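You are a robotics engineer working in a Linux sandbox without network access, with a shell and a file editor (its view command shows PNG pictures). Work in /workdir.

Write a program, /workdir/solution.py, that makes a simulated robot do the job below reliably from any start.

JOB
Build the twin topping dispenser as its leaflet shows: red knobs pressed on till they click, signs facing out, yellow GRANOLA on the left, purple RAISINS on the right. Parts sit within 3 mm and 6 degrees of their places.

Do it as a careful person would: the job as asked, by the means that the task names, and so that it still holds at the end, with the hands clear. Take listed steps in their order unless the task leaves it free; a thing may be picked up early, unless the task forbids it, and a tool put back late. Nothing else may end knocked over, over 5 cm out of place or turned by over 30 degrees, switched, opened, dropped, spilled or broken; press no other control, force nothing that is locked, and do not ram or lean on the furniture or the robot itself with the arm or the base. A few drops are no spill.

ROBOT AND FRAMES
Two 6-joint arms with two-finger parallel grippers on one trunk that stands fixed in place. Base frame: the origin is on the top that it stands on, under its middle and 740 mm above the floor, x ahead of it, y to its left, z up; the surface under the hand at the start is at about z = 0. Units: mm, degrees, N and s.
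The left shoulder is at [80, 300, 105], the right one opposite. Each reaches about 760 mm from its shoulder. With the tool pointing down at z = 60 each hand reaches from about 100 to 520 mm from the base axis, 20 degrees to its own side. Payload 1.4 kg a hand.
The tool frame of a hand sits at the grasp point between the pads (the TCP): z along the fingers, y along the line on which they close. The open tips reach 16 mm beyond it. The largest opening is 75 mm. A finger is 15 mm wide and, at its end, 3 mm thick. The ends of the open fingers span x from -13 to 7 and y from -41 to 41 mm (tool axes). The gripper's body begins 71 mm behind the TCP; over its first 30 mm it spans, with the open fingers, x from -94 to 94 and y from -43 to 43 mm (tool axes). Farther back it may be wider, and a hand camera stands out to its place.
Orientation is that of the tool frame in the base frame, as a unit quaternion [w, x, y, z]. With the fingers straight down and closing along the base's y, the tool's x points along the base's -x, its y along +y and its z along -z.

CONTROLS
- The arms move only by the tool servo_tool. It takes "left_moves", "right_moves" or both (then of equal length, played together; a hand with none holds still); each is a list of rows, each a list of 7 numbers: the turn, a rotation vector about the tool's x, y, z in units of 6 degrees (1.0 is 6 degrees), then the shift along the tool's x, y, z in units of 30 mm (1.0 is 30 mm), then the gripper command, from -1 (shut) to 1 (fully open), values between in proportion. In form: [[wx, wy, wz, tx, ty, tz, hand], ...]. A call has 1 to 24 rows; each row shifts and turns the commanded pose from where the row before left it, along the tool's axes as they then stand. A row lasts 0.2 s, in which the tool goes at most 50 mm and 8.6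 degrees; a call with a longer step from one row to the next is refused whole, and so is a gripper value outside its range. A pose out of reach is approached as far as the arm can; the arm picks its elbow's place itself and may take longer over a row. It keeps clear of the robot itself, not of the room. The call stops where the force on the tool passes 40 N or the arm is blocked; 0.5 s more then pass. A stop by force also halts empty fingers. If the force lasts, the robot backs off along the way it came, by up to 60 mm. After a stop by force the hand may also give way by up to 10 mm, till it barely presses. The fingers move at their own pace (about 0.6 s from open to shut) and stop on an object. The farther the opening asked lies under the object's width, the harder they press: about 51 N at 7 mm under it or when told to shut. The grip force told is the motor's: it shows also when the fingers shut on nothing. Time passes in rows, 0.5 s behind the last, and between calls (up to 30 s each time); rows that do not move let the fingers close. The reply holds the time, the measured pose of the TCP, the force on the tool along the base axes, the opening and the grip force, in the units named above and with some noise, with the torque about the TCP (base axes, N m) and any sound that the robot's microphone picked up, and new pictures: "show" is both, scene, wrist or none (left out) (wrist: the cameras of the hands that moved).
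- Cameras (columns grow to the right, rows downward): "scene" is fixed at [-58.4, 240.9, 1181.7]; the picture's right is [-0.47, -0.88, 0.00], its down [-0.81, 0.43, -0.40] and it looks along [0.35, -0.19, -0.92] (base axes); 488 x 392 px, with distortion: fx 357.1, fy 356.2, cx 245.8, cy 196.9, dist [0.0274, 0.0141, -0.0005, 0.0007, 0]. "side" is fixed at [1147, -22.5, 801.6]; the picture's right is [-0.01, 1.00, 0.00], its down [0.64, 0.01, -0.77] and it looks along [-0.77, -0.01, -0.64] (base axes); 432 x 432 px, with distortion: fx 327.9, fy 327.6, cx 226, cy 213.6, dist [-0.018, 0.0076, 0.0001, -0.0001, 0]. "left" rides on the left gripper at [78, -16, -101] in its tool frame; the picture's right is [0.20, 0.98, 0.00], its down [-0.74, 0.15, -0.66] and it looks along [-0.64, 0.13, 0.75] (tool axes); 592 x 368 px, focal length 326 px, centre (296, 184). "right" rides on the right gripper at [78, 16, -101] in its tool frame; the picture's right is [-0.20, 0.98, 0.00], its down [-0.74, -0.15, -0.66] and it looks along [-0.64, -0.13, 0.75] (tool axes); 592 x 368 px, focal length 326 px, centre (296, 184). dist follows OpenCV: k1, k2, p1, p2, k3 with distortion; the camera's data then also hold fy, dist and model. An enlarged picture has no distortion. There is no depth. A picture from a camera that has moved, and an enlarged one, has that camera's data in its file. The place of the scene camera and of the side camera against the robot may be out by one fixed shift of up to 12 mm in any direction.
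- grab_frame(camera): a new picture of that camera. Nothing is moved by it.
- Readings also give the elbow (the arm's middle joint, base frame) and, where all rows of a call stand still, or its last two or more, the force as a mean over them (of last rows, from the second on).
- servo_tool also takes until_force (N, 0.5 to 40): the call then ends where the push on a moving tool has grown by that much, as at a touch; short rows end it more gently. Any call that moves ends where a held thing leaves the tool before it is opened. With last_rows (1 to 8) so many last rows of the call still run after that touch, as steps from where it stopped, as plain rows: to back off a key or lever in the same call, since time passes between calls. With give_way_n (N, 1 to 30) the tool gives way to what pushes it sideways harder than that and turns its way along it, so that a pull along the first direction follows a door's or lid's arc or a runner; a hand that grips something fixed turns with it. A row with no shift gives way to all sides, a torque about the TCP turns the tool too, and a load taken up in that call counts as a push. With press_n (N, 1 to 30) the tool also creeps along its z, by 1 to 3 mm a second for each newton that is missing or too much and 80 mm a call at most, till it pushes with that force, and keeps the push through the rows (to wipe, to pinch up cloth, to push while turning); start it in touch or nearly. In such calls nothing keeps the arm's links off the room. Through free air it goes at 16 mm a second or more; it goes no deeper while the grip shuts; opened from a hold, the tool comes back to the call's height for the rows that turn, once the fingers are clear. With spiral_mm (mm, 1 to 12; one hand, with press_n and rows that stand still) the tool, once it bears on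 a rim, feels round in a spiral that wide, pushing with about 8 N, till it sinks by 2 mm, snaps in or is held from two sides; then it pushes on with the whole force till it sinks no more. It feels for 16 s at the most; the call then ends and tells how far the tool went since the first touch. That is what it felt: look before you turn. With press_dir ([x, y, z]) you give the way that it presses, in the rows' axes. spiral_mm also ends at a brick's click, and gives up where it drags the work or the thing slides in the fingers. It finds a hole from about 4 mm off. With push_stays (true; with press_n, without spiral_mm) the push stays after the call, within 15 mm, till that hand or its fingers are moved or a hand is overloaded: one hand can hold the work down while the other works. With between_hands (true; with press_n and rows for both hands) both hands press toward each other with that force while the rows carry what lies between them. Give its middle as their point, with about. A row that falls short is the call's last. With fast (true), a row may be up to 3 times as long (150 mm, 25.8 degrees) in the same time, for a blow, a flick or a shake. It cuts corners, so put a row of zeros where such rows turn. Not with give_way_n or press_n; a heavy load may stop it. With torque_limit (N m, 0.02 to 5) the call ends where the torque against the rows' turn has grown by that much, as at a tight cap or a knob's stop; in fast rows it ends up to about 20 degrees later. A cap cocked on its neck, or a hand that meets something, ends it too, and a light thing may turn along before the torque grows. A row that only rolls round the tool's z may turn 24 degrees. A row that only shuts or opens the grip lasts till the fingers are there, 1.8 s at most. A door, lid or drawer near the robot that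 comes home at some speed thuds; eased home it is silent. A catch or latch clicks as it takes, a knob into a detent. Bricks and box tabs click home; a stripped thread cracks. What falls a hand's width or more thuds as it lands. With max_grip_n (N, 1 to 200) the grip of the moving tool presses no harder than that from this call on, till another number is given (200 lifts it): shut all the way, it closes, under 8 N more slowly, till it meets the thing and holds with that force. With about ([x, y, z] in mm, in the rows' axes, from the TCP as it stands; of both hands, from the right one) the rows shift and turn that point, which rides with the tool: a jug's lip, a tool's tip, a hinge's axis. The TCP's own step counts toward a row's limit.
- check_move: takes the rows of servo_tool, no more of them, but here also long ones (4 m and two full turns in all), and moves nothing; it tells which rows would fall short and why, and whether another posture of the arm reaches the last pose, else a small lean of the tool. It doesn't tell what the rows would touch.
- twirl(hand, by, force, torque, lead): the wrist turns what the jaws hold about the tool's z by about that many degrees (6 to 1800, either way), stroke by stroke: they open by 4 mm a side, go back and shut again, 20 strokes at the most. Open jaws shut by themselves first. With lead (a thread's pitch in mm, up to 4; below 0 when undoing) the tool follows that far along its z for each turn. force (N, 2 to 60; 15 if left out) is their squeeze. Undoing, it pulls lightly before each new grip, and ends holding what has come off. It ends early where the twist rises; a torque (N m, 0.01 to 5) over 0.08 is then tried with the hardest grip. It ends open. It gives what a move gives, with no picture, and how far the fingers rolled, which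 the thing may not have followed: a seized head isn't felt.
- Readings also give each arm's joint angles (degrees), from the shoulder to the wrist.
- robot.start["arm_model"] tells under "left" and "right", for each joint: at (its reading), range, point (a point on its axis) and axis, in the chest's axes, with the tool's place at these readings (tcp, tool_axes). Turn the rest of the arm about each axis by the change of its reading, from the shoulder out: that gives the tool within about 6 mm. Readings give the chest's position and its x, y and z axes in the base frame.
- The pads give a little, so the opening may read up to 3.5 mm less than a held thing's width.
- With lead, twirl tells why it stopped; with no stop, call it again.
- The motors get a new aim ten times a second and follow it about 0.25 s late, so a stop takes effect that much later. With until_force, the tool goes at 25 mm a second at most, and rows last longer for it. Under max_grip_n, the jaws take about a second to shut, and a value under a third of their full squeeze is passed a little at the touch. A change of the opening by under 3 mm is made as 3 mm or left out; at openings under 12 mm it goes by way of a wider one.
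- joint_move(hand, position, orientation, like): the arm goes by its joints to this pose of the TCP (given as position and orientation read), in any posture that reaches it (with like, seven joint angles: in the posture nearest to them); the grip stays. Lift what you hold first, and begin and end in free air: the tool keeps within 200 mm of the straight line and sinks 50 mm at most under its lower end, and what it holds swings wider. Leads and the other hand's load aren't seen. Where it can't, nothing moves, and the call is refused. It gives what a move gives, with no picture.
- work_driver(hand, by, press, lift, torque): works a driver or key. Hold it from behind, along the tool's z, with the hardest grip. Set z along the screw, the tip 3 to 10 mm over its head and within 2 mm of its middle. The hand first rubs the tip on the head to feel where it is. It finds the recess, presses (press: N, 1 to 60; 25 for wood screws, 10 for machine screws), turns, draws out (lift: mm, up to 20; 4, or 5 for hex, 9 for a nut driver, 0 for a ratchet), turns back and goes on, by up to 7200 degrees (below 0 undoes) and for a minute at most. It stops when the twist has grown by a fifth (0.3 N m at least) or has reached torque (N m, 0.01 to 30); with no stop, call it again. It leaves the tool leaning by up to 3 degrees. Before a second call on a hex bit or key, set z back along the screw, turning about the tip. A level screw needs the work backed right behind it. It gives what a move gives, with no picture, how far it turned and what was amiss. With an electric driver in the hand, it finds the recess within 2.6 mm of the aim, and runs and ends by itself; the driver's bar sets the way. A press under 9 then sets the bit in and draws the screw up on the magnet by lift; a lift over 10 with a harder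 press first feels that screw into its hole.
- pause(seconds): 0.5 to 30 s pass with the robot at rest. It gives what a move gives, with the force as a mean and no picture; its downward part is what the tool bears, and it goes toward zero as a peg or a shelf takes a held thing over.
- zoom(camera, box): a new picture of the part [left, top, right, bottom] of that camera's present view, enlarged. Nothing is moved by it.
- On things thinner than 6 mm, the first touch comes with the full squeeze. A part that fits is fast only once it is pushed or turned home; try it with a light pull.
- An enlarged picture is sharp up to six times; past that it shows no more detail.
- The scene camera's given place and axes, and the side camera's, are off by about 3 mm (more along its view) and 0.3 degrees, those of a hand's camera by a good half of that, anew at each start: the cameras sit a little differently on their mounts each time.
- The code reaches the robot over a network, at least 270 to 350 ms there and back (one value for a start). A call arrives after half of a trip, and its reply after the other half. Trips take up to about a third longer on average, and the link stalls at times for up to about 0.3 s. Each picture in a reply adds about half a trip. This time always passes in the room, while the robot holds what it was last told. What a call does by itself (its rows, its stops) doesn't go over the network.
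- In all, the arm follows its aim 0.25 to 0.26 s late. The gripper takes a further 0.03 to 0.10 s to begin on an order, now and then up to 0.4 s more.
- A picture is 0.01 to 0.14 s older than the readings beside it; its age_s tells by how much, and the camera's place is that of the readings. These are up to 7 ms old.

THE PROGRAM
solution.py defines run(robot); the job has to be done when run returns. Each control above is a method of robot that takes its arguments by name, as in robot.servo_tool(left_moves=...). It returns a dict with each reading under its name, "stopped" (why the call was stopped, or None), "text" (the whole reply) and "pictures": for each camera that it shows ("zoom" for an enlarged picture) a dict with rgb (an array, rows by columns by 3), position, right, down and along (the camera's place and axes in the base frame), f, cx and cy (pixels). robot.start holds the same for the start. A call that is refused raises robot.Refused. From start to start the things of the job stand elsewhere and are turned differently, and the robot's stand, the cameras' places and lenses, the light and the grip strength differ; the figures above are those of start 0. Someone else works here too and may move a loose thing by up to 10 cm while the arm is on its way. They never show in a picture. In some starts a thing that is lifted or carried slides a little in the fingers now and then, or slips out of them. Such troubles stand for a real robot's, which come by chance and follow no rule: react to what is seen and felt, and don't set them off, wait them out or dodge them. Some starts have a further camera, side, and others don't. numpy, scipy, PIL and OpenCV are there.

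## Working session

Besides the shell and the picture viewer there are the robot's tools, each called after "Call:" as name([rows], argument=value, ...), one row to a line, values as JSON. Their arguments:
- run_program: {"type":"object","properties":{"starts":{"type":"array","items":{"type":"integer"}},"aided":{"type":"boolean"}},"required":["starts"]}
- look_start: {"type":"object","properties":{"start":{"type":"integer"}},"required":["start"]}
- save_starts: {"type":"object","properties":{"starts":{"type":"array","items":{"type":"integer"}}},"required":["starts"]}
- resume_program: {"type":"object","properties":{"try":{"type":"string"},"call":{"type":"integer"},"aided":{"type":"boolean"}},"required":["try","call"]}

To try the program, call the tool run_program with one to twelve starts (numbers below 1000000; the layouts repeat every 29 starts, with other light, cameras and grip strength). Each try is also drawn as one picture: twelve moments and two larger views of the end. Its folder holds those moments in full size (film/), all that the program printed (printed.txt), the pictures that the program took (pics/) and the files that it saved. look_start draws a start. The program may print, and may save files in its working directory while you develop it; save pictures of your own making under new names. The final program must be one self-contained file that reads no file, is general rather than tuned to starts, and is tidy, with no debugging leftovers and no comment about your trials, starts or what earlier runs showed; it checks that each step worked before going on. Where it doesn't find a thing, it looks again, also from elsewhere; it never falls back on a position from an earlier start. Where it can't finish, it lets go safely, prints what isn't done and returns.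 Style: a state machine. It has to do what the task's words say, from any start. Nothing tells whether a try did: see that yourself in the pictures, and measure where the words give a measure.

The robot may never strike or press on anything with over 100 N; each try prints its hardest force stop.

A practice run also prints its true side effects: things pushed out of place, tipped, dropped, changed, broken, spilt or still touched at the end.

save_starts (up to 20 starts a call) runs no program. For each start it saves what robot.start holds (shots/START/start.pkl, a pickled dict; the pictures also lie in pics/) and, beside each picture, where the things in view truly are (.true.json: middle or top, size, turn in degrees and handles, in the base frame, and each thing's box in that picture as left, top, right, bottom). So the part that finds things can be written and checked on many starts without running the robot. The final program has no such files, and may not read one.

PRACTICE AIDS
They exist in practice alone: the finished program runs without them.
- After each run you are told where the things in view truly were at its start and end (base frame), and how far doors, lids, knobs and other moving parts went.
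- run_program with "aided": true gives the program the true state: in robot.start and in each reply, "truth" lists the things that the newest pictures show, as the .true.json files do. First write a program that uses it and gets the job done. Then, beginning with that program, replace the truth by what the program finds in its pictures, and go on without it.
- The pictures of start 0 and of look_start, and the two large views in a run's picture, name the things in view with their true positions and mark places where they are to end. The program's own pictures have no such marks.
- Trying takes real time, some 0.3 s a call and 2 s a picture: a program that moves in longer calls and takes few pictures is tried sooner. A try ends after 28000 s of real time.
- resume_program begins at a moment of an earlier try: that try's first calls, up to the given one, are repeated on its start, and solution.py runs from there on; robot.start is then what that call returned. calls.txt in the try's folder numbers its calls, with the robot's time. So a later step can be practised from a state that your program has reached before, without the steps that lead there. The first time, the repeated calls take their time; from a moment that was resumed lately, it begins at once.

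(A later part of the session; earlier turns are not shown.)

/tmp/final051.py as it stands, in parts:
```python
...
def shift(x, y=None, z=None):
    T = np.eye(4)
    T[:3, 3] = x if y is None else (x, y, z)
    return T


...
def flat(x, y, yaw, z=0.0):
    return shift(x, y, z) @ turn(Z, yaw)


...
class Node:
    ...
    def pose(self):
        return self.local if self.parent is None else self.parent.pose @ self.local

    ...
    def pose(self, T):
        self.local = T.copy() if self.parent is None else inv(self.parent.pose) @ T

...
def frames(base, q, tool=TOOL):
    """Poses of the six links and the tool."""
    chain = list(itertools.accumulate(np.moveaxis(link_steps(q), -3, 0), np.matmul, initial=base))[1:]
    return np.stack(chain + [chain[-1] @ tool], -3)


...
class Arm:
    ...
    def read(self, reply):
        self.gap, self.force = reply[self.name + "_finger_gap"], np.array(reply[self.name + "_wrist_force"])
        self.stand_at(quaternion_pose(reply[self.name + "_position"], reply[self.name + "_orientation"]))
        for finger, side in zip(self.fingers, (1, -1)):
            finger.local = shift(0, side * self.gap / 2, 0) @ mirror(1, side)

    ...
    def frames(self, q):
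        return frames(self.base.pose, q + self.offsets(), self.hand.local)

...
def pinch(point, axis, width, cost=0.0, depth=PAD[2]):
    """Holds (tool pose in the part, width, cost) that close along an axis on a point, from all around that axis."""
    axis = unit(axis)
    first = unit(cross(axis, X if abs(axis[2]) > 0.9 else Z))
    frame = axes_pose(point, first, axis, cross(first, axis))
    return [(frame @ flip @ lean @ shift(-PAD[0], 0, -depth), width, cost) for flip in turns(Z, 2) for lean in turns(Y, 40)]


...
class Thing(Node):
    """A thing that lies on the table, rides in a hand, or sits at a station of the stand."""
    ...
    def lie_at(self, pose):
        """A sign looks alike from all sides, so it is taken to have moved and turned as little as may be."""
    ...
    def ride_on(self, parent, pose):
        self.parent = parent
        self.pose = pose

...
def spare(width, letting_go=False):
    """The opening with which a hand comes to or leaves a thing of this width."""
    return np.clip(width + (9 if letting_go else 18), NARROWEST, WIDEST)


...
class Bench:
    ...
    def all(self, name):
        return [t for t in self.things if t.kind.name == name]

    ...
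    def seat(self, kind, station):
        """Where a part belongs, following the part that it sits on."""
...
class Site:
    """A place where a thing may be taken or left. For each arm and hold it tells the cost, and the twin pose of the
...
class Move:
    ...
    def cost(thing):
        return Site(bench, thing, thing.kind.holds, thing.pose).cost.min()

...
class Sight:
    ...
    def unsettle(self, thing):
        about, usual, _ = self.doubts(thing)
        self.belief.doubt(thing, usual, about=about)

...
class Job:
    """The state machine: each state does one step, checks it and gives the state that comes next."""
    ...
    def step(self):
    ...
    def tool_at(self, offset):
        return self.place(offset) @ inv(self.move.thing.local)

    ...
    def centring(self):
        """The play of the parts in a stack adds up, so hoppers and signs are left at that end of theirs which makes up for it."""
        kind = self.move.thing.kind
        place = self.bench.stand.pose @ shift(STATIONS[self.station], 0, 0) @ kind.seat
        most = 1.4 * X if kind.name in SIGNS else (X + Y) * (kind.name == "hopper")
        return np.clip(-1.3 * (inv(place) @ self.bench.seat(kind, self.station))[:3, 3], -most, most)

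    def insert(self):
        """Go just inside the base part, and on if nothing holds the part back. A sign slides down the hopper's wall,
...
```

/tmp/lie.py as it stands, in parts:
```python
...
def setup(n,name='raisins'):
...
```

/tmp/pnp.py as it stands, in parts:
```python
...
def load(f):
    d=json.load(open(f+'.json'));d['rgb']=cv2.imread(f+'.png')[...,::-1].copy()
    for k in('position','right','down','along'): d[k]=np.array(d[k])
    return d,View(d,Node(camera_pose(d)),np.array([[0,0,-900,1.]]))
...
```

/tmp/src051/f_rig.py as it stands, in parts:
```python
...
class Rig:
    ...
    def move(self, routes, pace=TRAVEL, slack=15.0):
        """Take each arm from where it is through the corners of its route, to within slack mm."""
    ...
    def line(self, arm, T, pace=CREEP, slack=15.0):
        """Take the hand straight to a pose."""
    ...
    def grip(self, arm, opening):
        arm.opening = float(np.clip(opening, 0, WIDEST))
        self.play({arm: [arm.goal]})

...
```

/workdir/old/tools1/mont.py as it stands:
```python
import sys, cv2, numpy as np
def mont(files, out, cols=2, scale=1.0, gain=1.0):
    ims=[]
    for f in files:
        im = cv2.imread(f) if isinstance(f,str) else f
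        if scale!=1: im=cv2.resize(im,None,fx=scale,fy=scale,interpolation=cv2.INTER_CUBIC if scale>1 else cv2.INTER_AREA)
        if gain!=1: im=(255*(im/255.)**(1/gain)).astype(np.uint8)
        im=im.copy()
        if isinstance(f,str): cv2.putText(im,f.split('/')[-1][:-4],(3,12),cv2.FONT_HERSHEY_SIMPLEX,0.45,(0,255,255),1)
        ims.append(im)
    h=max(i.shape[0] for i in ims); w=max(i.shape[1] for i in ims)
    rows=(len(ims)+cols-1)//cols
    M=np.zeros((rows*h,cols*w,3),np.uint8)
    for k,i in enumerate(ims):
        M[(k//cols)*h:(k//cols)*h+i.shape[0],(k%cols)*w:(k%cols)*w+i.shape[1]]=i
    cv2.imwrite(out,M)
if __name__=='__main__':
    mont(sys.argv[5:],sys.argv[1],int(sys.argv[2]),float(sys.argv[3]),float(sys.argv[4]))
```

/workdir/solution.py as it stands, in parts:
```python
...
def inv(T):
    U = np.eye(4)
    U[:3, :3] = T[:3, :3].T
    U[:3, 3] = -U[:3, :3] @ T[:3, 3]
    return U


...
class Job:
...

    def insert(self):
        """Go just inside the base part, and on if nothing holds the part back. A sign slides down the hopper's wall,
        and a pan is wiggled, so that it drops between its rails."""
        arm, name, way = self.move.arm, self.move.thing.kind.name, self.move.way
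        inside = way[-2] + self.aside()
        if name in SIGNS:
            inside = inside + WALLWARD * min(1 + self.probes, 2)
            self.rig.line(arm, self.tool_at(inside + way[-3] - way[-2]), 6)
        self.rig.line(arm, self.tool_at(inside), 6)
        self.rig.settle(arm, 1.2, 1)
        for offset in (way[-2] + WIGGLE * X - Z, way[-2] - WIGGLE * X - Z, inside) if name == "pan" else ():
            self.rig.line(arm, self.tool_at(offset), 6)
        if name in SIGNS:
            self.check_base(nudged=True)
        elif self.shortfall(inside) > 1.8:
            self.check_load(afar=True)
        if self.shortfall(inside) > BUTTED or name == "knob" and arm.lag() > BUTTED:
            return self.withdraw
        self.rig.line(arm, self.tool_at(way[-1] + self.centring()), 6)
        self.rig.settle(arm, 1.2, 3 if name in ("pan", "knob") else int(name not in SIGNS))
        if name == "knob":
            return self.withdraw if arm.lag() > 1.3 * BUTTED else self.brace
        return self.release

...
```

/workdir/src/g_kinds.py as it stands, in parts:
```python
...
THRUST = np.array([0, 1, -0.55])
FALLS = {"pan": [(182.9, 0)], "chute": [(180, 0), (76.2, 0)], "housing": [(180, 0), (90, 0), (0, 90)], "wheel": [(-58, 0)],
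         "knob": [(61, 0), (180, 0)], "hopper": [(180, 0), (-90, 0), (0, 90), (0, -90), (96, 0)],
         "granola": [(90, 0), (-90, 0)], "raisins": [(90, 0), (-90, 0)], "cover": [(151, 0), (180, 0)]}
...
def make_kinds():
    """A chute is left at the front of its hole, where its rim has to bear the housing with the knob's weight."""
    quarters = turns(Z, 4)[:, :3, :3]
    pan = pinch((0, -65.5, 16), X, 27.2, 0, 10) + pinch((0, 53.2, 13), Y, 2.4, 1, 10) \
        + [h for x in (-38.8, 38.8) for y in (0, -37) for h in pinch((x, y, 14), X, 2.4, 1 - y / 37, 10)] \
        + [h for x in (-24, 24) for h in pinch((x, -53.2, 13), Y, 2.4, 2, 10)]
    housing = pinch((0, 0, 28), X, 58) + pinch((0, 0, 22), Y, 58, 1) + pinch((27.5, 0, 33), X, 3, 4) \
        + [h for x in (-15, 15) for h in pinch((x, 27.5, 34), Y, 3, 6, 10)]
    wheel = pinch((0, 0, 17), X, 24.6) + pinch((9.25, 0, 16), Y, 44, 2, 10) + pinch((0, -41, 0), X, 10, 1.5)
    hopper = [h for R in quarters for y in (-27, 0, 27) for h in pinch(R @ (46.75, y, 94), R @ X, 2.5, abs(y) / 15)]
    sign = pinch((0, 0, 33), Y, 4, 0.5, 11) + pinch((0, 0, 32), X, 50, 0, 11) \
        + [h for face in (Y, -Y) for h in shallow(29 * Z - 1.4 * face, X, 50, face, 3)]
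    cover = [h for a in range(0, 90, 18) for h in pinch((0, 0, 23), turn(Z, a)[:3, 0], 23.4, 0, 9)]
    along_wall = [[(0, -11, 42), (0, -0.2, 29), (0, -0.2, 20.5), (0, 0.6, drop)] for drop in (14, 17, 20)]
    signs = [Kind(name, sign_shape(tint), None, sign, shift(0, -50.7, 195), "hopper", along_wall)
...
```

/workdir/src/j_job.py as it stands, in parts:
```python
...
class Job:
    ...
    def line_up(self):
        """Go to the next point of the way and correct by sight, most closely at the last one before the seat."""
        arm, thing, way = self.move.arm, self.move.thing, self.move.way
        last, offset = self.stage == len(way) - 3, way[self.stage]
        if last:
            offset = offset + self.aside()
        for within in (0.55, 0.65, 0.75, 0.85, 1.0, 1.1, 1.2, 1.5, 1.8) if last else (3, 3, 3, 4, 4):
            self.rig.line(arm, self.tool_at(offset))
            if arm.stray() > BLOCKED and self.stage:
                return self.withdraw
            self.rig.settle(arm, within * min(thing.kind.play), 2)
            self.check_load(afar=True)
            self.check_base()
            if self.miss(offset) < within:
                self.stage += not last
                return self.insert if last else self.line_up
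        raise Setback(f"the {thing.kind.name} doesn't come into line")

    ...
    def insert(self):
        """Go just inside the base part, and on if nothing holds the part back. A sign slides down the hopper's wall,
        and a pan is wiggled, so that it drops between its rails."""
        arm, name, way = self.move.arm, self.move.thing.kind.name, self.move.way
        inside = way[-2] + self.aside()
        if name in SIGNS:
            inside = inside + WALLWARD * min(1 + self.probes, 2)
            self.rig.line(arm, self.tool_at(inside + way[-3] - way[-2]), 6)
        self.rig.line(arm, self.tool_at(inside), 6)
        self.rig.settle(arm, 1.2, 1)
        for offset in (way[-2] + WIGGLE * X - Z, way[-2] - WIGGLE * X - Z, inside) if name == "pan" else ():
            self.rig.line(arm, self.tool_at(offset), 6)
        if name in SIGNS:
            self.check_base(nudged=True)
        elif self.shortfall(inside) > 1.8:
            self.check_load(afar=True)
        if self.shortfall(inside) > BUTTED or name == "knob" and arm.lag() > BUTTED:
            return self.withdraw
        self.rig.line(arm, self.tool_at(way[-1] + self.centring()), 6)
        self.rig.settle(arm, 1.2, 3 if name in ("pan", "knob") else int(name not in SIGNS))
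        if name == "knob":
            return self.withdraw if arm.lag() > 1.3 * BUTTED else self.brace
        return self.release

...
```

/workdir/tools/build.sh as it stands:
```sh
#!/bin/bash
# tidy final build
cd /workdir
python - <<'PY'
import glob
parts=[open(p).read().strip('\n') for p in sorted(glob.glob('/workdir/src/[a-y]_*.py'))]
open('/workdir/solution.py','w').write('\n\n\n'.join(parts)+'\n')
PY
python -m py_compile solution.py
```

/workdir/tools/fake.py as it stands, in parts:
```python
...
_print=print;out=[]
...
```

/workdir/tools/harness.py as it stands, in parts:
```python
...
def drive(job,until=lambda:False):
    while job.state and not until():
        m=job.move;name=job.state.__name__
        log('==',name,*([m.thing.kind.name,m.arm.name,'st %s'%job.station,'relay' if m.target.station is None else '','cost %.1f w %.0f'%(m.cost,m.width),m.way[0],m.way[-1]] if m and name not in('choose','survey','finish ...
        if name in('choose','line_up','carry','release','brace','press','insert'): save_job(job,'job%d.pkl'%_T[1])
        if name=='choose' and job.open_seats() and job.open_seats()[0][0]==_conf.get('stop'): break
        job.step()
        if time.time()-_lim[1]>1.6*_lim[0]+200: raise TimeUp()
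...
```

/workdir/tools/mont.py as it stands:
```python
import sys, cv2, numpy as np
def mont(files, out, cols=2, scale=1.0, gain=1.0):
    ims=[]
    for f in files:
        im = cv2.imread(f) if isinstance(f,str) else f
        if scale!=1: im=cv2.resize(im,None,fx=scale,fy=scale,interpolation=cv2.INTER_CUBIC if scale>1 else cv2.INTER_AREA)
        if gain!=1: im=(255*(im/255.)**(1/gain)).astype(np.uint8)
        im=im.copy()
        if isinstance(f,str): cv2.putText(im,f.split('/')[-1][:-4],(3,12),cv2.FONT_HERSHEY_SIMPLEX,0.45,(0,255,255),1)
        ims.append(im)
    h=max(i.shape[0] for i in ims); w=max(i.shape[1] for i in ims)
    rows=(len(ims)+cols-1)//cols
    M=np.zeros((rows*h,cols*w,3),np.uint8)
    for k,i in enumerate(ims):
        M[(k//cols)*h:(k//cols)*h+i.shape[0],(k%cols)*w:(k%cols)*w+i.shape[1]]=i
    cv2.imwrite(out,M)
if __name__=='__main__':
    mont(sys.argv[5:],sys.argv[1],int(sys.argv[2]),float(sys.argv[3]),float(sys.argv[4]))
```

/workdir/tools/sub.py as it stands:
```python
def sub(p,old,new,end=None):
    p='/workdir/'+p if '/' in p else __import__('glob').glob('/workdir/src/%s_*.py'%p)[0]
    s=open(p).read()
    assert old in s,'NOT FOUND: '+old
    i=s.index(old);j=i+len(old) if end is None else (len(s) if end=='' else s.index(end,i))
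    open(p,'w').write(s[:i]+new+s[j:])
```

```bash
cd /workdir; python - <<'E'
exec(open('/workdir/tools/sub.py').read())
sub('g','FALLS = {"pan": [(182.9, 0)], "chute": [(180, 0), (76.2, 0)], "housing": [(180, 0), (90, 0), (0, 90)], "wheel": [(-58, 0)],\n         "knob"','FALLS = {"pan": [(182.9, 0), (-90, 0)], "chute": [(180, 0), (76.2, 0)], "housing": [(180, 0), (90, 0), (0, 90)],\n         "wheel": [(-58, 0)], "knob"')
sub('g','''        + [h for x in (-24, 24) for h in pinch((x, -53.2, 13), Y, 2.4, 2, 10)]
''','''        + [h for x in (-24, 24) for h in pinch((x, -53.2, 13), Y, 2.4, 2, 10)] \\
        + [h for h in pinch((0, -64.5, 9.5), X, 27.2, 2, 11) if h[0][2, 2] > 0.4]
''')
sub('j','''        """Go just inside the base part, and on if nothing holds the part back. A sign slides down the hopper's wall,
        and a pan is wiggled, so that it drops between its rails."""''','''        """Go just inside the base part, and on if nothing holds the part back. A sign slides down the hopper's wall.
        A pan is wiggled, so that it drops between its rails, and let lie flat for a moment, so that it can't mount its stop."""''')
sub('j','''            return self.withdraw
        self.rig.line(arm, self.tool_at(way[-1] + self.centring()), 6)
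''','''            return self.withdraw
        if name == "pan" and way[-1, 1] > 0:
            self.rig.grip(arm, spare(self.move.width, True))
            self.rig.grip(arm, 0)
        self.rig.line(arm, self.tool_at(way[-1] + self.centring()), 6)
''')
E
cat > /tmp/inv.py <<'E'
import sys
_b=sys.argv;sys.argv=_b[:1]
exec(open('/tmp/lie.py').read())
def go(n,x,y,yaw):
    job,b,t=setup(n,'pan');t=[p for p in b.all('pan') if p.station is None][0]
    if x is None: x,y=t.pose[:2,3]
    t.fell=True;t.lie_at(flat(x,y,yaw)@t.kind.rests[1]);t0=time.process_time()
    _print(n,x,y,yaw,'holds',len(t.kind.holds),'take',Site(b,t,t.kind.holds,t.pose).cost.min(1))
    for _ in range(80):
        if t.station is not None or job.mishaps>0: break
        nm=job.state.__name__;m=job.move
        if nm in('set_down','release'): _print('  ',nm,m.thing.kind.name,m.arm.name,'%.1f'%m.cost,'w',m.width,'toolz',m.hold[:3,2],'at',m.target.pose[:3,3],'up',m.target.pose[2,:3],'daring',b.daring)
        job.step()
    _print('  ->',t.station,'cpu %.0f'%(time.process_time()-t0),out[-2:],flush=True)
for c in eval(_b[1]): go(*c)
E
(timeout 75 python /tmp/inv.py "[(6,453,212,-102),(6,363,225,0),(0,None,None,180)]" > /tmp/i1.txt 2>&1 &
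timeout 75 python /tmp/inv.py "[(6,453,212,78),(6,363,225,90),(0,None,None,-90)]" > /tmp/i2.txt 2>&1; wait); cat /tmp/i1.txt /tmp/i2.txt
for d in runs/051_*; do echo $d $(stat -c %y $d/pics/000_scene.png | cut -c12-19) $(stat -c %y $d/film.png | cut -c12-19); done; sed -n 1,60p tools/dev.py | cut -c1-220; grep -n -A28 "    def play" src/f_rig.py
```

```text
runs/051_start148 00:00:00 00:00:00
runs/051_start149 00:00:00 00:00:00
runs/051_start150 00:00:00 00:00:00
runs/051_start151 00:00:00 00:00:00
runs/051_start152 00:00:00 00:00:00
runs/051_start153 00:00:00 00:00:00
runs/051_start154 00:00:00 00:00:00
runs/051_start155 00:00:00 00:00:00
runs/051_start175 00:00:00 00:00:00
runs/051_start176 00:00:00 00:00:00

# ---- development helpers (not in the final program)
import pickle,time
TRUE_KIND={'dispenser stand':'stand','catch pan':'pan','black chute':'chute','wheel housing':'housing','paddle wheel':'wheel','clear hopper':'hopper','granola sign':'granola','raisins sign':'raisins','hopper cover':'cove
TRUE_OFF={'pan':(0,8.5,0),'wheel':(0,10.5,20.6),'hopper':(0,4,0),'granola':(0,0,4),'raisins':(0,0,4)}
def truth_poses(truth):
    out=[]
    for t in truth:
        k=TRUE_KIND.get(t['name'])
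        if k is None: continue
        T=flat(t['centre'][0],t['centre'][1],t['yaw']);out.append((k,T@shift(TRUE_OFF.get(k,(0,0,0)))))
        if k=='granola': out.append(('rack',T@shift(0,26,0)))
    return out
def unpng(p): return dict(p,rgb=cv2.imdecode(p['rgb'],1)) if p['rgb'].ndim<3 else p
def png(p): return dict(p,rgb=cv2.imencode('.png',p['rgb'])[1])
def draw(view,things,hiders=None,scale=1,gain=1.,gap=5):
    im=(255*(view.rgb[...,::-1]/255.)**(1/gain)).astype(np.uint8)
    im=cv2.resize(im,None,fx=scale,fy=scale,interpolation=cv2.INTER_CUBIC if scale>=1 else cv2.INTER_AREA)
    for t in things:
        i=visible_edges(view,t,things if hiders is None else hiders,gap/scale)
        for u,v in (view.project(apply(t.pose,t.shape.points[i]))[0]+.5)*scale:
            if 0<=u<im.shape[1] and 0<=v<im.shape[0]: im[int(v),int(u)]=(0,255,255) if t.shape.tint else (255,0,255)
    return im
78:    def play(self, paths, pushing=False):
79-        """Send each arm through its joint readings, one a row. Under a push the command lies far from the hand, so it
80-        is kept when a row falls a little short."""
81-        count = max(len(path) for path in paths.values())
82-        paths = {arm: np.asarray(path)[np.minimum(np.arange(count), len(path) - 1)] for arm, path in paths.items()}
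83-        poses, index = split_long_steps({arm: arm.aim for arm in paths}, {arm: arm.commands(q) for arm, q in paths.items()})
84-        for first in range(0, len(index), 24):
85-            part = slice(first, first + 24)
86-            moves = {arm.name + "_moves": rows_through(arm, poses[arm][part], arm.opening) for arm in paths}
87-            reply = self.call("servo_tool", **moves)
88-            short = "out of reach" in reply["text"]
89-            for arm, q in paths.items():
90-                arm.adrift |= short
91-                arm.aim, arm.goal = poses[arm][part][-1], q[index[part][-1]]
92-                arm.trail = [*arm.trail, *q[index[part]]][-60:]
93-            if reply["stopped"] or short and not pushing:
94-                for arm in self.arms.values() if reply["stopped"] else paths:
95-                    arm.rest()
96-                    arm.jolted, arm.adrift = arm.jolted or arm in paths, True
97-                raise Setback(f"the move stopped: {reply['stopped'] or 'out of reach'}")
98-
99-    def allows(self, arm, postures, opening):
100-        """Whether the robot would let the arm go through these postures without meeting its own body. If it bars
101-        the way there from early on, that tells nothing against them."""
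102-        way = resample([arm.goal, lifted(arm.goal, VIA_POSTURES[0], 1), lifted(postures[0], VIA_POSTURES[0], 1), postures[0]],
103-                       np.linspace(0, 3, 25 - len(postures))[1:])
104-        rows = rows_through(arm, arm.reading_at(np.vstack([way, postures])), opening)
105-        text = self.call("check_move", **{arm.name + "_moves": rows})["text"]
106-        short = re.search(r"fall short: row ([\d, ]+).*body", text)
```

```bash
cd /workdir; (timeout 40 python -u /tmp/inv.py "[(6,453,212,-102)]" > /tmp/i1.txt 2>&1 &
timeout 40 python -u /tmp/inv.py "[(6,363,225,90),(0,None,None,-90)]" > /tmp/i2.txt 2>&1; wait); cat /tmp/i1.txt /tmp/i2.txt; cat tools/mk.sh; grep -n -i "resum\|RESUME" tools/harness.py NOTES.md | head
```

```text
6 453 212 -102 holds 159 take [inf inf]
   set_down hopper left 0.2 w 3.5 toolz [-0.   -0.45 -0.89] at [300. 220.   0.] up [0. 0. 1.] daring 4
6 363 225 90 holds 159 take [1.99  inf]
   set_down pan left 9.9 w 27.7 toolz [0.   0.59 0.81] at [160.    40.    54.47] up [ 0. -1.  0.] daring 0
   set_down pan right 9.2 w 27.7 toolz [ 0.    0.81 -0.59] at [ 100.   -560.     54.47] up [ 0. -1.  0.] daring 0
#!/bin/bash
# dev build: tools/mk.sh "conf dict" [experiment.py]
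cd /workdir; echo "${1:-{\}}" > tools/conf.txt; cat src/[a-y]_*.py tools/dev.py tools/harness.py $2 > solution.py; python -m py_compile solution.py
tools/harness.py:2:# ---- development harness: logging, overlays, state pickles, resume
tools/harness.py:210:    resume=conf.get('resume') if robot.start['t']>0 else None
tools/harness.py:211:    if isinstance(resume,list): resume=min(resume,key=lambda p:abs(p[0]-robot.start['t']))[1]
tools/harness.py:214:    job=load_job(robot,resume) if resume else Job(robot)
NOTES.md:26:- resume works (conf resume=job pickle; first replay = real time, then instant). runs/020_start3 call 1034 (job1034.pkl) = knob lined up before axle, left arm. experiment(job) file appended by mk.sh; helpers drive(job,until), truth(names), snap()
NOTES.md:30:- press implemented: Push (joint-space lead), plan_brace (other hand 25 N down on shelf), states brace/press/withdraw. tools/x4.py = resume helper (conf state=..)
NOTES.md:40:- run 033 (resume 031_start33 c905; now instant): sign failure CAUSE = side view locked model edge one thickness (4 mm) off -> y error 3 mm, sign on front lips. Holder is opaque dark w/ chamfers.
```

```bash
cd /workdir; sed -n 185,245p tools/harness.py | cut -c1-220; head -14 tools/x8.py | cut -c1-200; cat tools/conf.txt; grep -n "conf" tools/harness.py | cut -c1-170 | head -20; grep -n -A22 "    def add" src/i_sight.py
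```

```text
def _reduce(self,protocol): return _new,(type(self),),self.__dict__
def _new(c): return c.__new__(c)
def report(job):
    b=job.bench
    if not b.all('stand'): return
    for t in b.things:
        if t.station is not None:
            N=b.stand.pose@shift(STATIONS[t.station],0,0)@t.kind.seat;P=t.kind.twin(t.pose,N)
            log('END',t.kind.name,str(t.station),(P[:3,3]-N[:3,3])@b.stand.pose[:3,:3],'%.1f'%apart(P,N)[1])
def drive(job,until=lambda:False):
    while job.state and not until():
        m=job.move;name=job.state.__name__
        log('==',name,*([m.thing.kind.name,m.arm.name,'st %s'%job.station,'relay' if m.target.station is None else '','cost %.1f w %.0f'%(m.cost,m.width),m.way[0],m.way[-1]] if m and name not in('choose','survey','finish
        if name in('choose','line_up','carry','release','brace','press','insert'): save_job(job,'job%d.pkl'%_T[1])
        if name=='choose' and job.open_seats() and job.open_seats()[0][0]==_conf.get('stop'): break
        job.step()
        if time.time()-_lim[1]>1.6*_lim[0]+200: raise TimeUp()
def truth(*names):
    for t in _reply[0].get('truth') or []:
        if any(n in t['name'] for n in names): log('TRUTH',t['name'],t['centre'],'yaw %s tilt %s'%(t['yaw'],t['tilt']),*[k+str(v) for k,v in t.items() if k not in('name','centre','yaw','tilt','size','box','foot_top_z')])
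def snap(job,name,cam,points=None):
    cv2.imwrite(name+'.png',job.rig.view(cam,points).rgb[...,::-1])
_conf={}
def run(robot):
    _conf.update(eval(open('/workdir/tools/conf.txt').read()));conf=_conf
    resume=conf.get('resume') if robot.start['t']>0 else None
    if isinstance(resume,list): resume=min(resume,key=lambda p:abs(p[0]-robot.start['t']))[1]
    globals()['STEPS']=tuple(s for s in STEPS if s[0] not in conf.get('skip',()))
    if robot.start.get('truth'): _truth.append(robot.start['truth'])
    job=load_job(robot,resume) if resume else Job(robot)
    _job[0]=job;_lim[:]=conf.get('tmax',1800),time.time(),robot.start['t'];_T[0]=robot.start['t'];_reply[0]=robot.start
    try:
        if 'experiment' in globals(): experiment(job)
        else: drive(job)
    except TimeUp:
        log('TIMEUP');_print('TIMEUP')
    except Exception:
        log('CRASH',traceback.format_exc());_print(traceback.format_exc()[-600:])
    pickle.dump(_moves,open('moves.pkl','wb'));save_job(job,'job_end.pkl');report(job)
    log('RSS %d MB'%(__import__('resource').getrusage(0).ru_maxrss/1024))
    _print('placed',sum(t.station is not None for t in job.bench.things),'cpu %.0f'%time.process_time(),'calls',_T[1])

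_var=[0,True,0];_sd=Job.set_down
def set_down(self):
    if _var[0] is None: return _sd(self)
    arm, thing = self.move.arm, self.move.thing
    self.rig.settle(arm, 1.5, 2)
    self.check_load()
    self.rig.line(arm, self.place(_var[0]*Z)@turn(X,_var[2])@inv(thing.local))
    if _var[1]: self.rig.settle(arm, 1.0, 1)
    pose = self.place(np.zeros(3))
    v=self.rig.view(arm.name);node,fit=self.sight.trial([v],thing.kind,thing.pose,SLID,thing.parent.pose@shift(PAD),thing)
    pre=twist(inv(pose)@node.pose)
    self.let_go(None, moved(pose, (thing.pose - pose)[:3, 3] * (1, 1, 0)))
    v=self.rig.view(arm.name);node,fit=self.sight.trial([v],thing.kind,thing.pose,(2,2,3,3,3,3),shift(thing.middle),thing)
dict(tmax=520,skip=('pan','chute','housing','wheel','knob','hopper','cover'))
53:    if not isinstance(e,Setback): log('CRASH',traceback.format_exc()[-900:]);_conf['crashes']=_conf.get('crashes',0)+1
54:    if _conf.get('crashes',0)>2: raise TimeUp()
197:        log('==',name,*([m.thing.kind.name,m.arm.name,'st %s'%job.station,'relay' if m.target.station is None else '','cost %.1f w %.0f'%(m.cost,m.width),m.way[0],m.w
199:        if name=='choose' and job.open_seats() and job.open_seats()[0][0]==_conf.get('stop'): break
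207:_conf={}
209:    _conf.update(eval(open('/workdir/tools/conf.txt').read()));conf=_conf
210:    resume=conf.get('resume') if robot.start['t']>0 else None
212:    globals()['STEPS']=tuple(s for s in STEPS if s[0] not in conf.get('skip',()))
215:    _job[0]=job;_lim[:]=conf.get('tmax',1800),time.time(),robot.start['t'];_T[0]=robot.start['t'];_reply[0]=robot.start
208:    def add(self, kind, pose):
209-        """Put a thing on the bench; a lost one of its kind comes back with all that rides on it."""
210-        lost = [t for t in self.bench.lost if t.kind is kind]
211-        thing = max(lost, key=lambda t: t.handled) if lost else Thing(kind, pose)
212-        if lost:
213-            self.bench.lost.remove(thing)
214-            thing.fell = thing.handled
215-            if kind.name == "stand":
216-                pose = min(pose, pose @ HALF_TURN, key=lambda T: apart(T, thing.pose)[1])
217-        thing.lie_at(pose)
218-        thing.proven = False
219-        self.bench.things.append(thing)
220-        self.unsettle(thing)
221-
222-    def forget(self, thing):
223-        if thing in self.bench.things:
224-            self.bench.things.remove(thing)
225-            self.bench.lost.append(thing)
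226-            if not thing.proven and not any(t.parent is thing for t in self.bench.things):
227-                self.phantoms.append(thing.pose[:2, 3])
228-        thing.station = None
229-
230-    def rate(self, views, kind, score, pose, but=None, spread=None):
```

```bash
cd /workdir; cat > tools/x9.py <<'E'

def experiment(job):
    drive(job,lambda:job.calibrated);b=job.bench
    for t in b.all('pan'): b.things.remove(t)
    b.lost[:]=[t for t in b.lost if t.kind.name!='pan']
    k=b.kinds['pan'];t=Thing(k,np.eye(4));t.ride_on(b.stand,b.seat(k,1));t.station=1;t.proven=t.passed=t.stuck=True;b.things.append(t);job.sight.unsettle(t)
    t=Thing(k,shift(400,200,150));t.handled=True;b.lost.append(t);job.state=job.survey
    drive(job)
E
tools/mk.sh "dict(tmax=470,stop='chute')" tools/x9.py; sed -n 130,165p runs/051_start151/calls.txt | tr '\n' ';'; grep -n "_lim\[" tools/harness.py | cut -c1-200
```

```text
130 278.6 s grab_frame;131 279.3 s zoom;132 285.1 s servo_tool;133 285.4 s grab_frame;134 287.2 s servo_tool;135 288.8 s servo_tool;136 290.4 s servo_tool;137 291.9 s servo_tool;138 292.2 s grab_frame;139 297.3 s check_move;140 297.6 s grab_frame;141 301.8 s servo_tool;142 302.8 s servo_tool;143 303.1 s grab_frame;144 305.2 s servo_tool;145 306.2 s servo_tool;146 308.0 s servo_tool;147 308.3 s grab_frame;148 313.9 s servo_tool;149 314.2 s check_move;150 314.5 s check_move;151 314.8 s grab_frame;152 317.6 s servo_tool;153 317.9 s grab_frame;154 319.8 s servo_tool;155 321.4 s servo_tool;156 322.9 s servo_tool;157 324.5 s servo_tool;158 324.8 s grab_frame;159 325.8 s check_move;160 330.6 s servo_tool;161 333.3 s servo_tool;162 334.3 s servo_tool;163 336.5 s servo_tool;164 342.1 s servo_tool;165 346.0 s servo_tool;13:    if _lim[2] is None: _lim[2]=_T[0] if _T[0] else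 s.robot.start['t']
14:    if _T[0]-_lim[2]>_lim[0] or time.time()-_lim[1]>1.6*_lim[0]+200: raise TimeUp()
201:        if time.time()-_lim[1]>1.6*_lim[0]+200: raise TimeUp()
215:    _job[0]=job;_lim[:]=conf.get('tmax',1800),time.time(),robot.start['t'];_T[0]=robot.start['t'];_reply[0]=robot.start
```

Call:
resume_program(try="051_start151", call=163, aided=false)

```text
start 151: the program crashed; ended at 337 s after 0 calls; force stops 0; side effects: none; picture: runs/052_start151/film.png
truly, at the start (base frame, mm): dispenser stand middle [327.0, -163.0, 54.0], turned -80.0 degrees; catch pan middle [363.0, 225.0, 11.0], turned 91.0 degrees; black chute middle [265.0, 91.0, 19.0], turned 5.0 degrees; wheel housing middle [170.0, 207.0, 20.0], turned 67.0 degrees; paddle wheel middle [379.0, 71.0, 21.0], turned -127.0 degrees; clear hopper middle [525.0, 263.0, 53.0], turned 82.0 degrees; granola sign middle [467.0, -124.0, 22.0], turned -91.0 degrees; hopper cover middle [492.0, 92.0, 16.0], turned -88.0 degrees; catch pan middle [289.0, -399.0, 11.0], turned 22.0 degrees; black chute middle [179.0, -140.0, 19.0], turned -93.0 degrees; wheel housing middle [106.0, -436.0, 20.0], turned 34.0 degrees; paddle wheel middle [493.0, -215.0, 21.0], turned -94.0 degrees; clear hopper middle [522.0, -556.0, 53.0], turned -101.0 degrees; raisins sign middle [519.0, -124.0, 22.0], turned -91.0 degrees; hopper cover middle [481.0, -420.0, 16.0], turned -157.0 degrees; red knob middle [142.0, -54.0, 15.0], turned -71.0 degrees
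truly, at the end (base frame, mm): dispenser stand middle [327.0, -163.0, 54.0], turned -80.0 degrees; catch pan middle [450.0, 205.0, 8.0], turned -102.0 degrees; black chute middle [265.0, 91.0, 19.0], turned 5.0 degrees; wheel housing middle [170.0, 207.0, 20.0], turned 67.0 degrees; paddle wheel middle [330.0, 28.0, 21.0], turned -126.0 degrees; clear hopper middle [527.0, 267.0, 53.0], turned 77.0 degrees; granola sign middle [467.0, -124.0, 22.0], turned -91.0 degrees; hopper cover middle [493.0, 91.0, 16.0], turned -88.0 degrees; catch pan middle [312.0, -234.0, 21.0], turned -81.0 degrees; black chute middle [179.0, -140.0, 19.0], turned -93.0 degrees; wheel housing middle [106.0, -436.0, 20.0], turned 34.0 degrees; paddle wheel middle [493.0, -215.0, 21.0], turned -94.0 degrees; clear hopper middle [522.0, -556.0, 53.0], turned -101.0 degrees; raisins sign middle [519.0, -124.0, 22.0], turned -91.0 degrees; hopper cover middle [481.0, -420.0, 16.0], turned -157.0 degrees; red knob middle [142.0, -54.0, 15.0], turned -71.0 degrees
Traceback (most recent call last):
  File "solution.py", line 3414, in run
    job=load_job(robot,resume) if resume else Job(robot)
                                              ~~~^^^^^^^
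  File "solution.py", line 2416, in __init__
    self.rig = Rig(robot)
               ~~~^^^^^^^
  File "solution.py", line 1125, in __init__
    self.arms = {name: Arm(name, self.belief, robot.start, *shapes) for name in SIDE}
                       ~~~^^^^^^^^^^^^^^^^^^^^^^^^^^^^^^^^^^^^^^^^^
  File "solution.py", line 943, in __init__
    camera = camera_pose(start["pictures"][name])
                         ~~~~~~~~~~~~~~~~~^^^^^^
KeyError: 'left'
```

```bash
cd /workdir; grep -n 'start\[\|start\.' src/*.py | cut -c1-170; ls shots | head -3; cat >> tools/x9.py <<'E'
_run=run
def run(robot):
    P={}
    for c in ('left','right','scene','side'):
        try: P[c]=robot.grab_frame(camera=c)['pictures'][c]
        except Exception as e: pass
    robot.start['pictures']=P
    for k,v in pickle.load(open('/workdir/shots/6/start.pkl','rb')).items(): robot.start.setdefault(k,v)
    _run(robot)
E
ls shots/6/start.pkl; tools/mk.sh "dict(tmax=430,stop='chute')" tools/x9.py
```

```text
src/e_arm.py:116:        reading = quaternion_pose(start[name + "_position"], start[name + "_orientation"])
src/e_arm.py:117:        camera = camera_pose(start["pictures"][name])
src/f_rig.py:60:                       for name, p in robot.start["pictures"].items()}
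src/f_rig.py:64:            self.cameras[name] = Node(camera_pose(robot.start["pictures"][name]))
src/h_plan.py:163:        nodes, parents, needs, tried = [start], [0], [np.minimum(self.rooms(arm, start[None])[0] - 1.5, 14)], np.zeros(1)
0
1
10
shots/6/start.pkl
```

Call:
resume_program(try="051_start151", call=163, aided=false)

```text
start 151: the program ran to its end; ended at 769 s after 147 calls; force stops 0; side effects: td tray0 is still touched; picture: runs/053_start151/film.png
truly, at the start (base frame, mm): dispenser stand middle [327.0, -163.0, 54.0], turned -80.0 degrees; catch pan middle [363.0, 225.0, 11.0], turned 91.0 degrees; black chute middle [265.0, 91.0, 19.0], turned 5.0 degrees; wheel housing middle [170.0, 207.0, 20.0], turned 67.0 degrees; paddle wheel middle [379.0, 71.0, 21.0], turned -127.0 degrees; clear hopper middle [525.0, 263.0, 53.0], turned 82.0 degrees; granola sign middle [467.0, -124.0, 22.0], turned -91.0 degrees; hopper cover middle [492.0, 92.0, 16.0], turned -88.0 degrees; catch pan middle [289.0, -399.0, 11.0], turned 22.0 degrees; black chute middle [179.0, -140.0, 19.0], turned -93.0 degrees; wheel housing middle [106.0, -436.0, 20.0], turned 34.0 degrees; paddle wheel middle [493.0, -215.0, 21.0], turned -94.0 degrees; clear hopper middle [522.0, -556.0, 53.0], turned -101.0 degrees; raisins sign middle [519.0, -124.0, 22.0], turned -91.0 degrees; hopper cover middle [481.0, -420.0, 16.0], turned -157.0 degrees; red knob middle [142.0, -54.0, 15.0], turned -71.0 degrees
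truly, at the end (base frame, mm): dispenser stand middle [327.0, -163.0, 54.0], turned -80.0 degrees; catch pan middle [465.0, 105.0, 83.0], turned -90.0 degrees; black chute middle [265.0, 91.0, 19.0], turned 5.0 degrees; wheel housing middle [170.0, 207.0, 20.0], turned 67.0 degrees; paddle wheel middle [330.0, 28.0, 21.0], turned -126.0 degrees; clear hopper middle [292.0, 224.0, 53.0], turned 90.0 degrees; granola sign middle [467.0, -124.0, 22.0], turned -91.0 degrees; hopper cover middle [313.0, -498.0, 16.0], turned -180.0 degrees; catch pan middle [312.0, -234.0, 21.0], turned -81.0 degrees; black chute middle [179.0, -140.0, 19.0], turned -93.0 degrees; wheel housing middle [106.0, -436.0, 20.0], turned 34.0 degrees; paddle wheel middle [493.0, -215.0, 21.0], turned -94.0 degrees; clear hopper middle [522.0, -556.0, 53.0], turned -101.0 degrees; raisins sign middle [519.0, -124.0, 22.0], turned -91.0 degrees; hopper cover middle [481.0, -420.0, 16.0], turned -157.0 degrees; red knob middle [142.0, -54.0, 15.0], turned -71.0 degrees
TIMEUP
placed 1 cpu 210 calls 143
```

```bash
cd /workdir; grep -E "==|PRINT|CRASH|ADD pan|FORGET" runs/053_start151/log.txt | grep -v confirm | cut -c1-150 | tail -45; tail -14 runs/053_start151/log.txt | cut -c1-150; python - <<'E'
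import sys,glob,os;sys.path.insert(0,'tools')
from mont import mont
f=sorted(glob.glob('runs/053_start151/pics/*.png'),key=lambda f:int(os.path.basename(f).split('_')[0]))
mont(f[-8:],'v/b.png',4,0.7)
E
```

```text
 336.5 c0 == wake cpu 2
 349.6 c2 == survey cpu 3
 349.6 c11   ADD pan [439.5 200.2  10.8] 1.08 
 349.6 c11 == calibrate cpu 18
 501.1 c38 == survey cpu 78
 511.3 c49   ADD pan [440.4 199.4   8.4] 1.41 
 511.3 c49 == choose cpu 86
 531.4 c52 == choose cpu 87
 536.0 c54 == choose cpu 88
 539.4 c57 == choose cpu 89
 545.8 c59 == choose cpu 90
 556.2 c62 == choose cpu 91
 562.8 c66 == choose cpu 104
 562.8 c66 == read_signs cpu 104
 580.8 c69 == choose cpu 105
 580.8 c69 == read_signs cpu 105
 583.9 c72 == choose cpu 106
 583.9 c74 == approach hopper left st None relay cost 4.2 w 2 [ 0.0  0.0 20.0] [0.0 0.0 0.0] cpu 119
 612.0 c80 == grasp hopper left st None relay cost 4.2 w 2 [ 0.0  0.0 20.0] [0.0 0.0 0.0] cpu 119
 619.9 c85 == carry hopper left st None relay cost 4.2 w 4 [ 0.0  0.0 20.0] [0.0 0.0 0.0] cpu 119
 632.5 c92 == set_down hopper left st None relay cost 0.0 w 4 [ 0.0  0.0 20.0] [0.0 0.0 0.0] cpu 124
 640.3 c99 == choose cpu 125
 640.3 c101 == approach cover right st None relay cost 0.0 w 23 [ 0.0  0.0 20.0] [0.0 0.0 0.0] cpu 165
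 676.9 c105 == grasp cover right st None relay cost 0.0 w 23 [ 0.0  0.0 20.0] [0.0 0.0 0.0] cpu 166
 684.3 c110 == carry cover right st None relay cost 0.0 w 24 [ 0.0  0.0 20.0] [0.0 0.0 0.0] cpu 166
 694.3 c115 == set_down cover right st None relay cost 0.0 w 24 [ 0.0  0.0 20.0] [0.0 0.0 0.0] cpu 167
 702.1 c122 == choose cpu 167
 702.1 c124 == approach pan left st 0 relay cost 29.7 w 27 [ 0.0  0.0 20.0] [0.0 0.0 0.0] cpu 201
 742.3 c131 == grasp pan left st 0 relay cost 29.7 w 27 [ 0.0  0.0 20.0] [0.0 0.0 0.0] cpu 202
 751.3 c137 == carry pan left st 0 relay cost 29.7 w 28 [ 0.0  0.0 20.0] [0.0 0.0 0.0] cpu 202
 769.3 c143 == set_down pan left st 0 relay cost 14.5 w 28 [ 0.0  0.0 20.0] [0.0 0.0 0.0] cpu 210
 748.0 c135    mv l n1 lag [ 0.0  0.2 -0.0 -0.5  0.9 -1.7] F [ 1.2 -0.5  0.0] gap 45.4
 749.5 c136    mv l n1 lag [ 0.1  0.2 -0.0 -0.9  0.0 -1.4] F [ 1.0 -1.0  0.7] gap 27.0
 751.3 c137    mv l n5 lag [ 0.1  0.6  0.1 -1.0  1.6 -0.4] F [-2.2  0.0 -1.5] gap 27.0
 751.3 c137 == carry pan left st 0 relay cost 29.7 w 28 [ 0.0  0.0 20.0] [0.0 0.0 0.0] cpu 202
 751.3 c138   look27 le 0.2s d [-1.8  0.3 -0.4 -0.1  0.4 -1.2] *57/0.73 
 763.4 c140    mv l n15 lag [-0.0 -0.2 -0.2  0.2  0.9  2.5] F [ 3.4 -1.6  0.0] gap 27.0
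 763.4 c141   CHANGE [ 1.5 -0.4 -0.1  0.6 -1.7  4.1]
 763.4 c141   look28 le 0.2s d [ 0.5  0.4  0.5 -0.6  0.1  0.8] *65/0.55 
 763.4 c142   look29 le+si 0.1s d [ 1.4  0.5  0.8 -0.8  0.7  1.3] *126/0.58 
 769.3 c143    mv l n19 lag [-0.2  0.2 -0.0  0.7  0.1 -0.8] F [-0.2  0.0  1.2] gap 27.0
 769.3 c143 == set_down pan left st 0 relay cost 14.5 w 28 [ 0.0  0.0 20.0] [0.0 0.0 0.0] cpu 210
 769.3 c143 TIMEUP
 769.3 c143 END pan 1 [ 0.3 -0.6 -0.4] 1.5
 769.3 c143 RSS 301 MB
```

View /workdir/v/b.png

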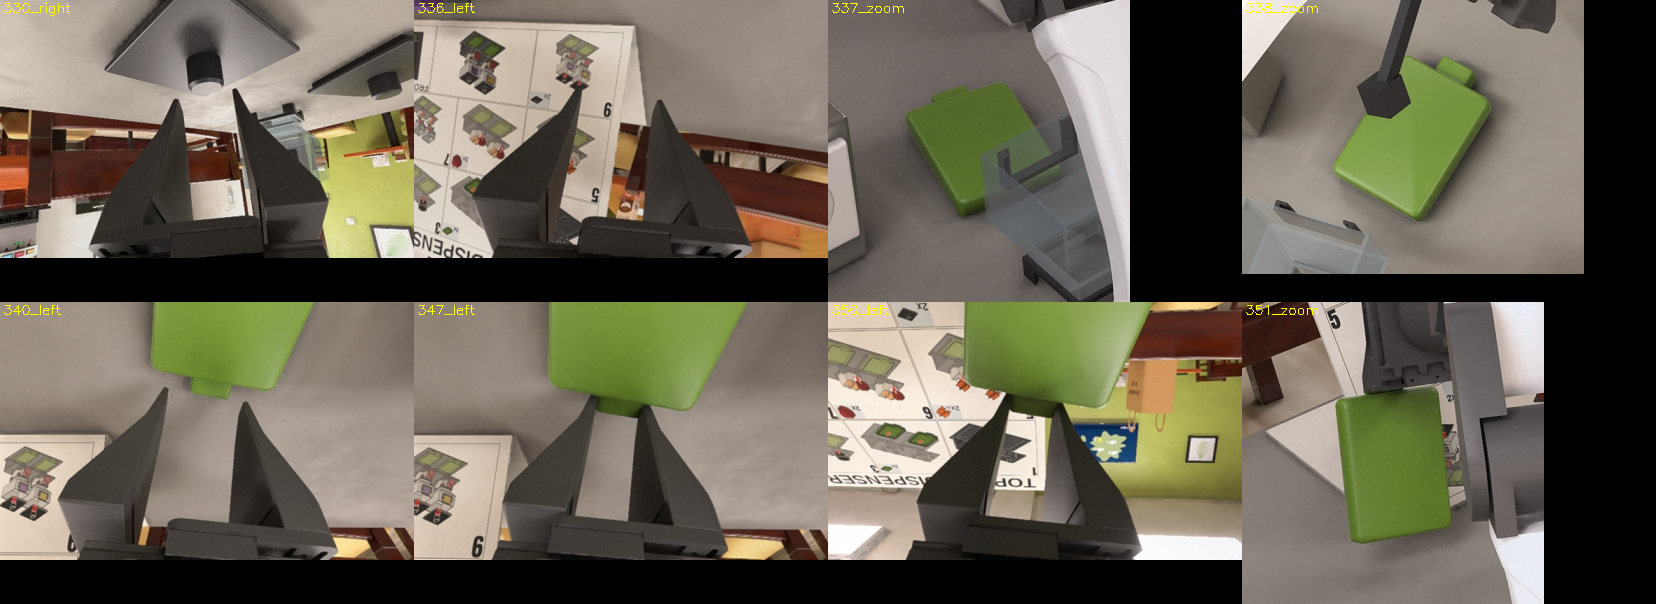

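```bash
cd /workdir; python - <<'E'
exec(open('/workdir/tools/sub.py').read())
sub('j','''A sign slides down the hopper's wall.
        A pan is wiggled, so that it drops between its rails, and let lie flat for a moment, so that it can't mount its stop."""''','''A sign slides down the hopper's wall,
        and a pan is wiggled, so that it drops between its rails."""''')
sub('j','''            self.rig.grip(arm, spare(self.move.width, True))
            self.rig.grip(arm, 0)
        self.rig.line(arm, self.tool_at(way[-1] + self.centring()), 6)
''','''            self.lay_flat(inside)
        self.rig.line(arm, self.tool_at(way[-1] + self.centring()), 6)
''')
sub('j','''    def insert(self):
''','''    def lay_flat(self, offset):
        """Let the carried pan sink onto the stand and take it anew, so that its far end can't mount the stop."""
        move = self.move
        self.rig.grip(move.arm, spare(move.width, True))
        move.twin = inv(move.thing.kind.lean) @ move.twin
        self.rig.line(move.arm, self.tool_at(offset), 6)
        self.rig.grip(move.arm, 0)

    def insert(self):
''')
E
tools/build.sh; awk 'length>130' solution.py; grep -n -A3 "^FALLS" solution.py; grep -c "open(\|pickle\|imwrite" solution.py; grep -n -A14 "    def line(" src/f_rig.py
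(timeout 25 python -u tools/fake.py "[0]" chute housing wheel knob granola 2>&1 | tail -3 | cut -c1-300 &
timeout 25 python -u tools/fake.py "[9]" chute housing wheel knob hopper granola cover 2>&1 | tail -9 | cut -c1-200; wait); cp solution.py /tmp/final054.py; rm -rf /tmp/src054; cp -r src /tmp/src054
```

```text
1347:FALLS = {"pan": [(182.9, 0), (-90, 0)], "chute": [(180, 0), (76.2, 0)], "housing": [(180, 0), (90, 0), (0, 90)],
1348-         "wheel": [(-58, 0)], "knob": [(61, 0), (180, 0)], "hopper": [(180, 0), (-90, 0), (0, 90), (0, -90), (96, 0)],
1349-         "granola": [(90, 0), (-90, 0)], "raisins": [(90, 0), (-90, 0)], "cover": [(151, 0), (180, 0)]}
1350-SPINS = {"chute": Z, "knob": Z, "wheel": Y}
0
120:    def line(self, arm, T, pace=CREEP, slack=15.0):
121-        """Take the hand straight to a pose."""
122-        start = arm.frames(arm.goal)[6]
123-        way, angle = apart(start, T)
124-        q = arm.solve(np.array([blend(start, T, s) for s in np.linspace(0, 1, int(way / 10 + angle / 3) + 2)[1:]]))
125-        if leeway(q).min() < -1:
126-            raise Setback(f"the {arm.name} arm doesn't reach")
127-        self.move({arm: q}, pace, slack)
128-
129-    def settle(self, arm, within, tries=3):
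130-        """Trim the command till the hand is within so many mm of its goal."""
131-        for _ in range(tries):
132-            if arm.stray() < within:
133-                break
134-            arm.trim = np.clip(arm.trim + 0.55 * (arm.goal - arm.q), -TRIM_LIMIT, TRIM_LIMIT)
```

```bash
cd /workdir; cat > /tmp/pf.py <<'E'
import sys
exec(open('/tmp/lie.py').read())
_lf=Job.lay_flat
def lf(s,o):
    z=s.move.arm.frames(s.move.arm.goal)[6][:3,3];_lf(s,o);_print('flat',s.move.arm.frames(s.move.arm.goal)[6][:3,3]-z,s.move.width,s.move.arm.gap)
Job.lay_flat=lf
job,b,t=setup(0,'pan');t=[p for p in b.all('pan') if p.station is None][0];_print('set',time.process_time())
for _ in range(40):
    if t.station is not None or job.mishaps: break
    job.step()
_print(t.station,job.mishaps,out,time.process_time())
E
timeout 50 python -u /tmp/pf.py; ps aux --sort=-%cpu | head -4 | cut -c1-150
```

```text
set 2.809157016
flat [-0.81  0.04 -3.88] 27.7 26.7
0 0 [] 9.914631082
USER       PID %CPU %MEM    VSZ   RSS TTY      STAT START   TIME COMMAND
root     12201  0.9  0.0      0     0 ?        I    01:35   3:27 [kdamond.0]
root         1  0.8  0.3  66596 14264 ?        S<Ll Jan02   5:39 /process_api --firecracker-init --addr 0.0.0.0:2024 --max-ws-buffer-size 32768 --bloc
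```

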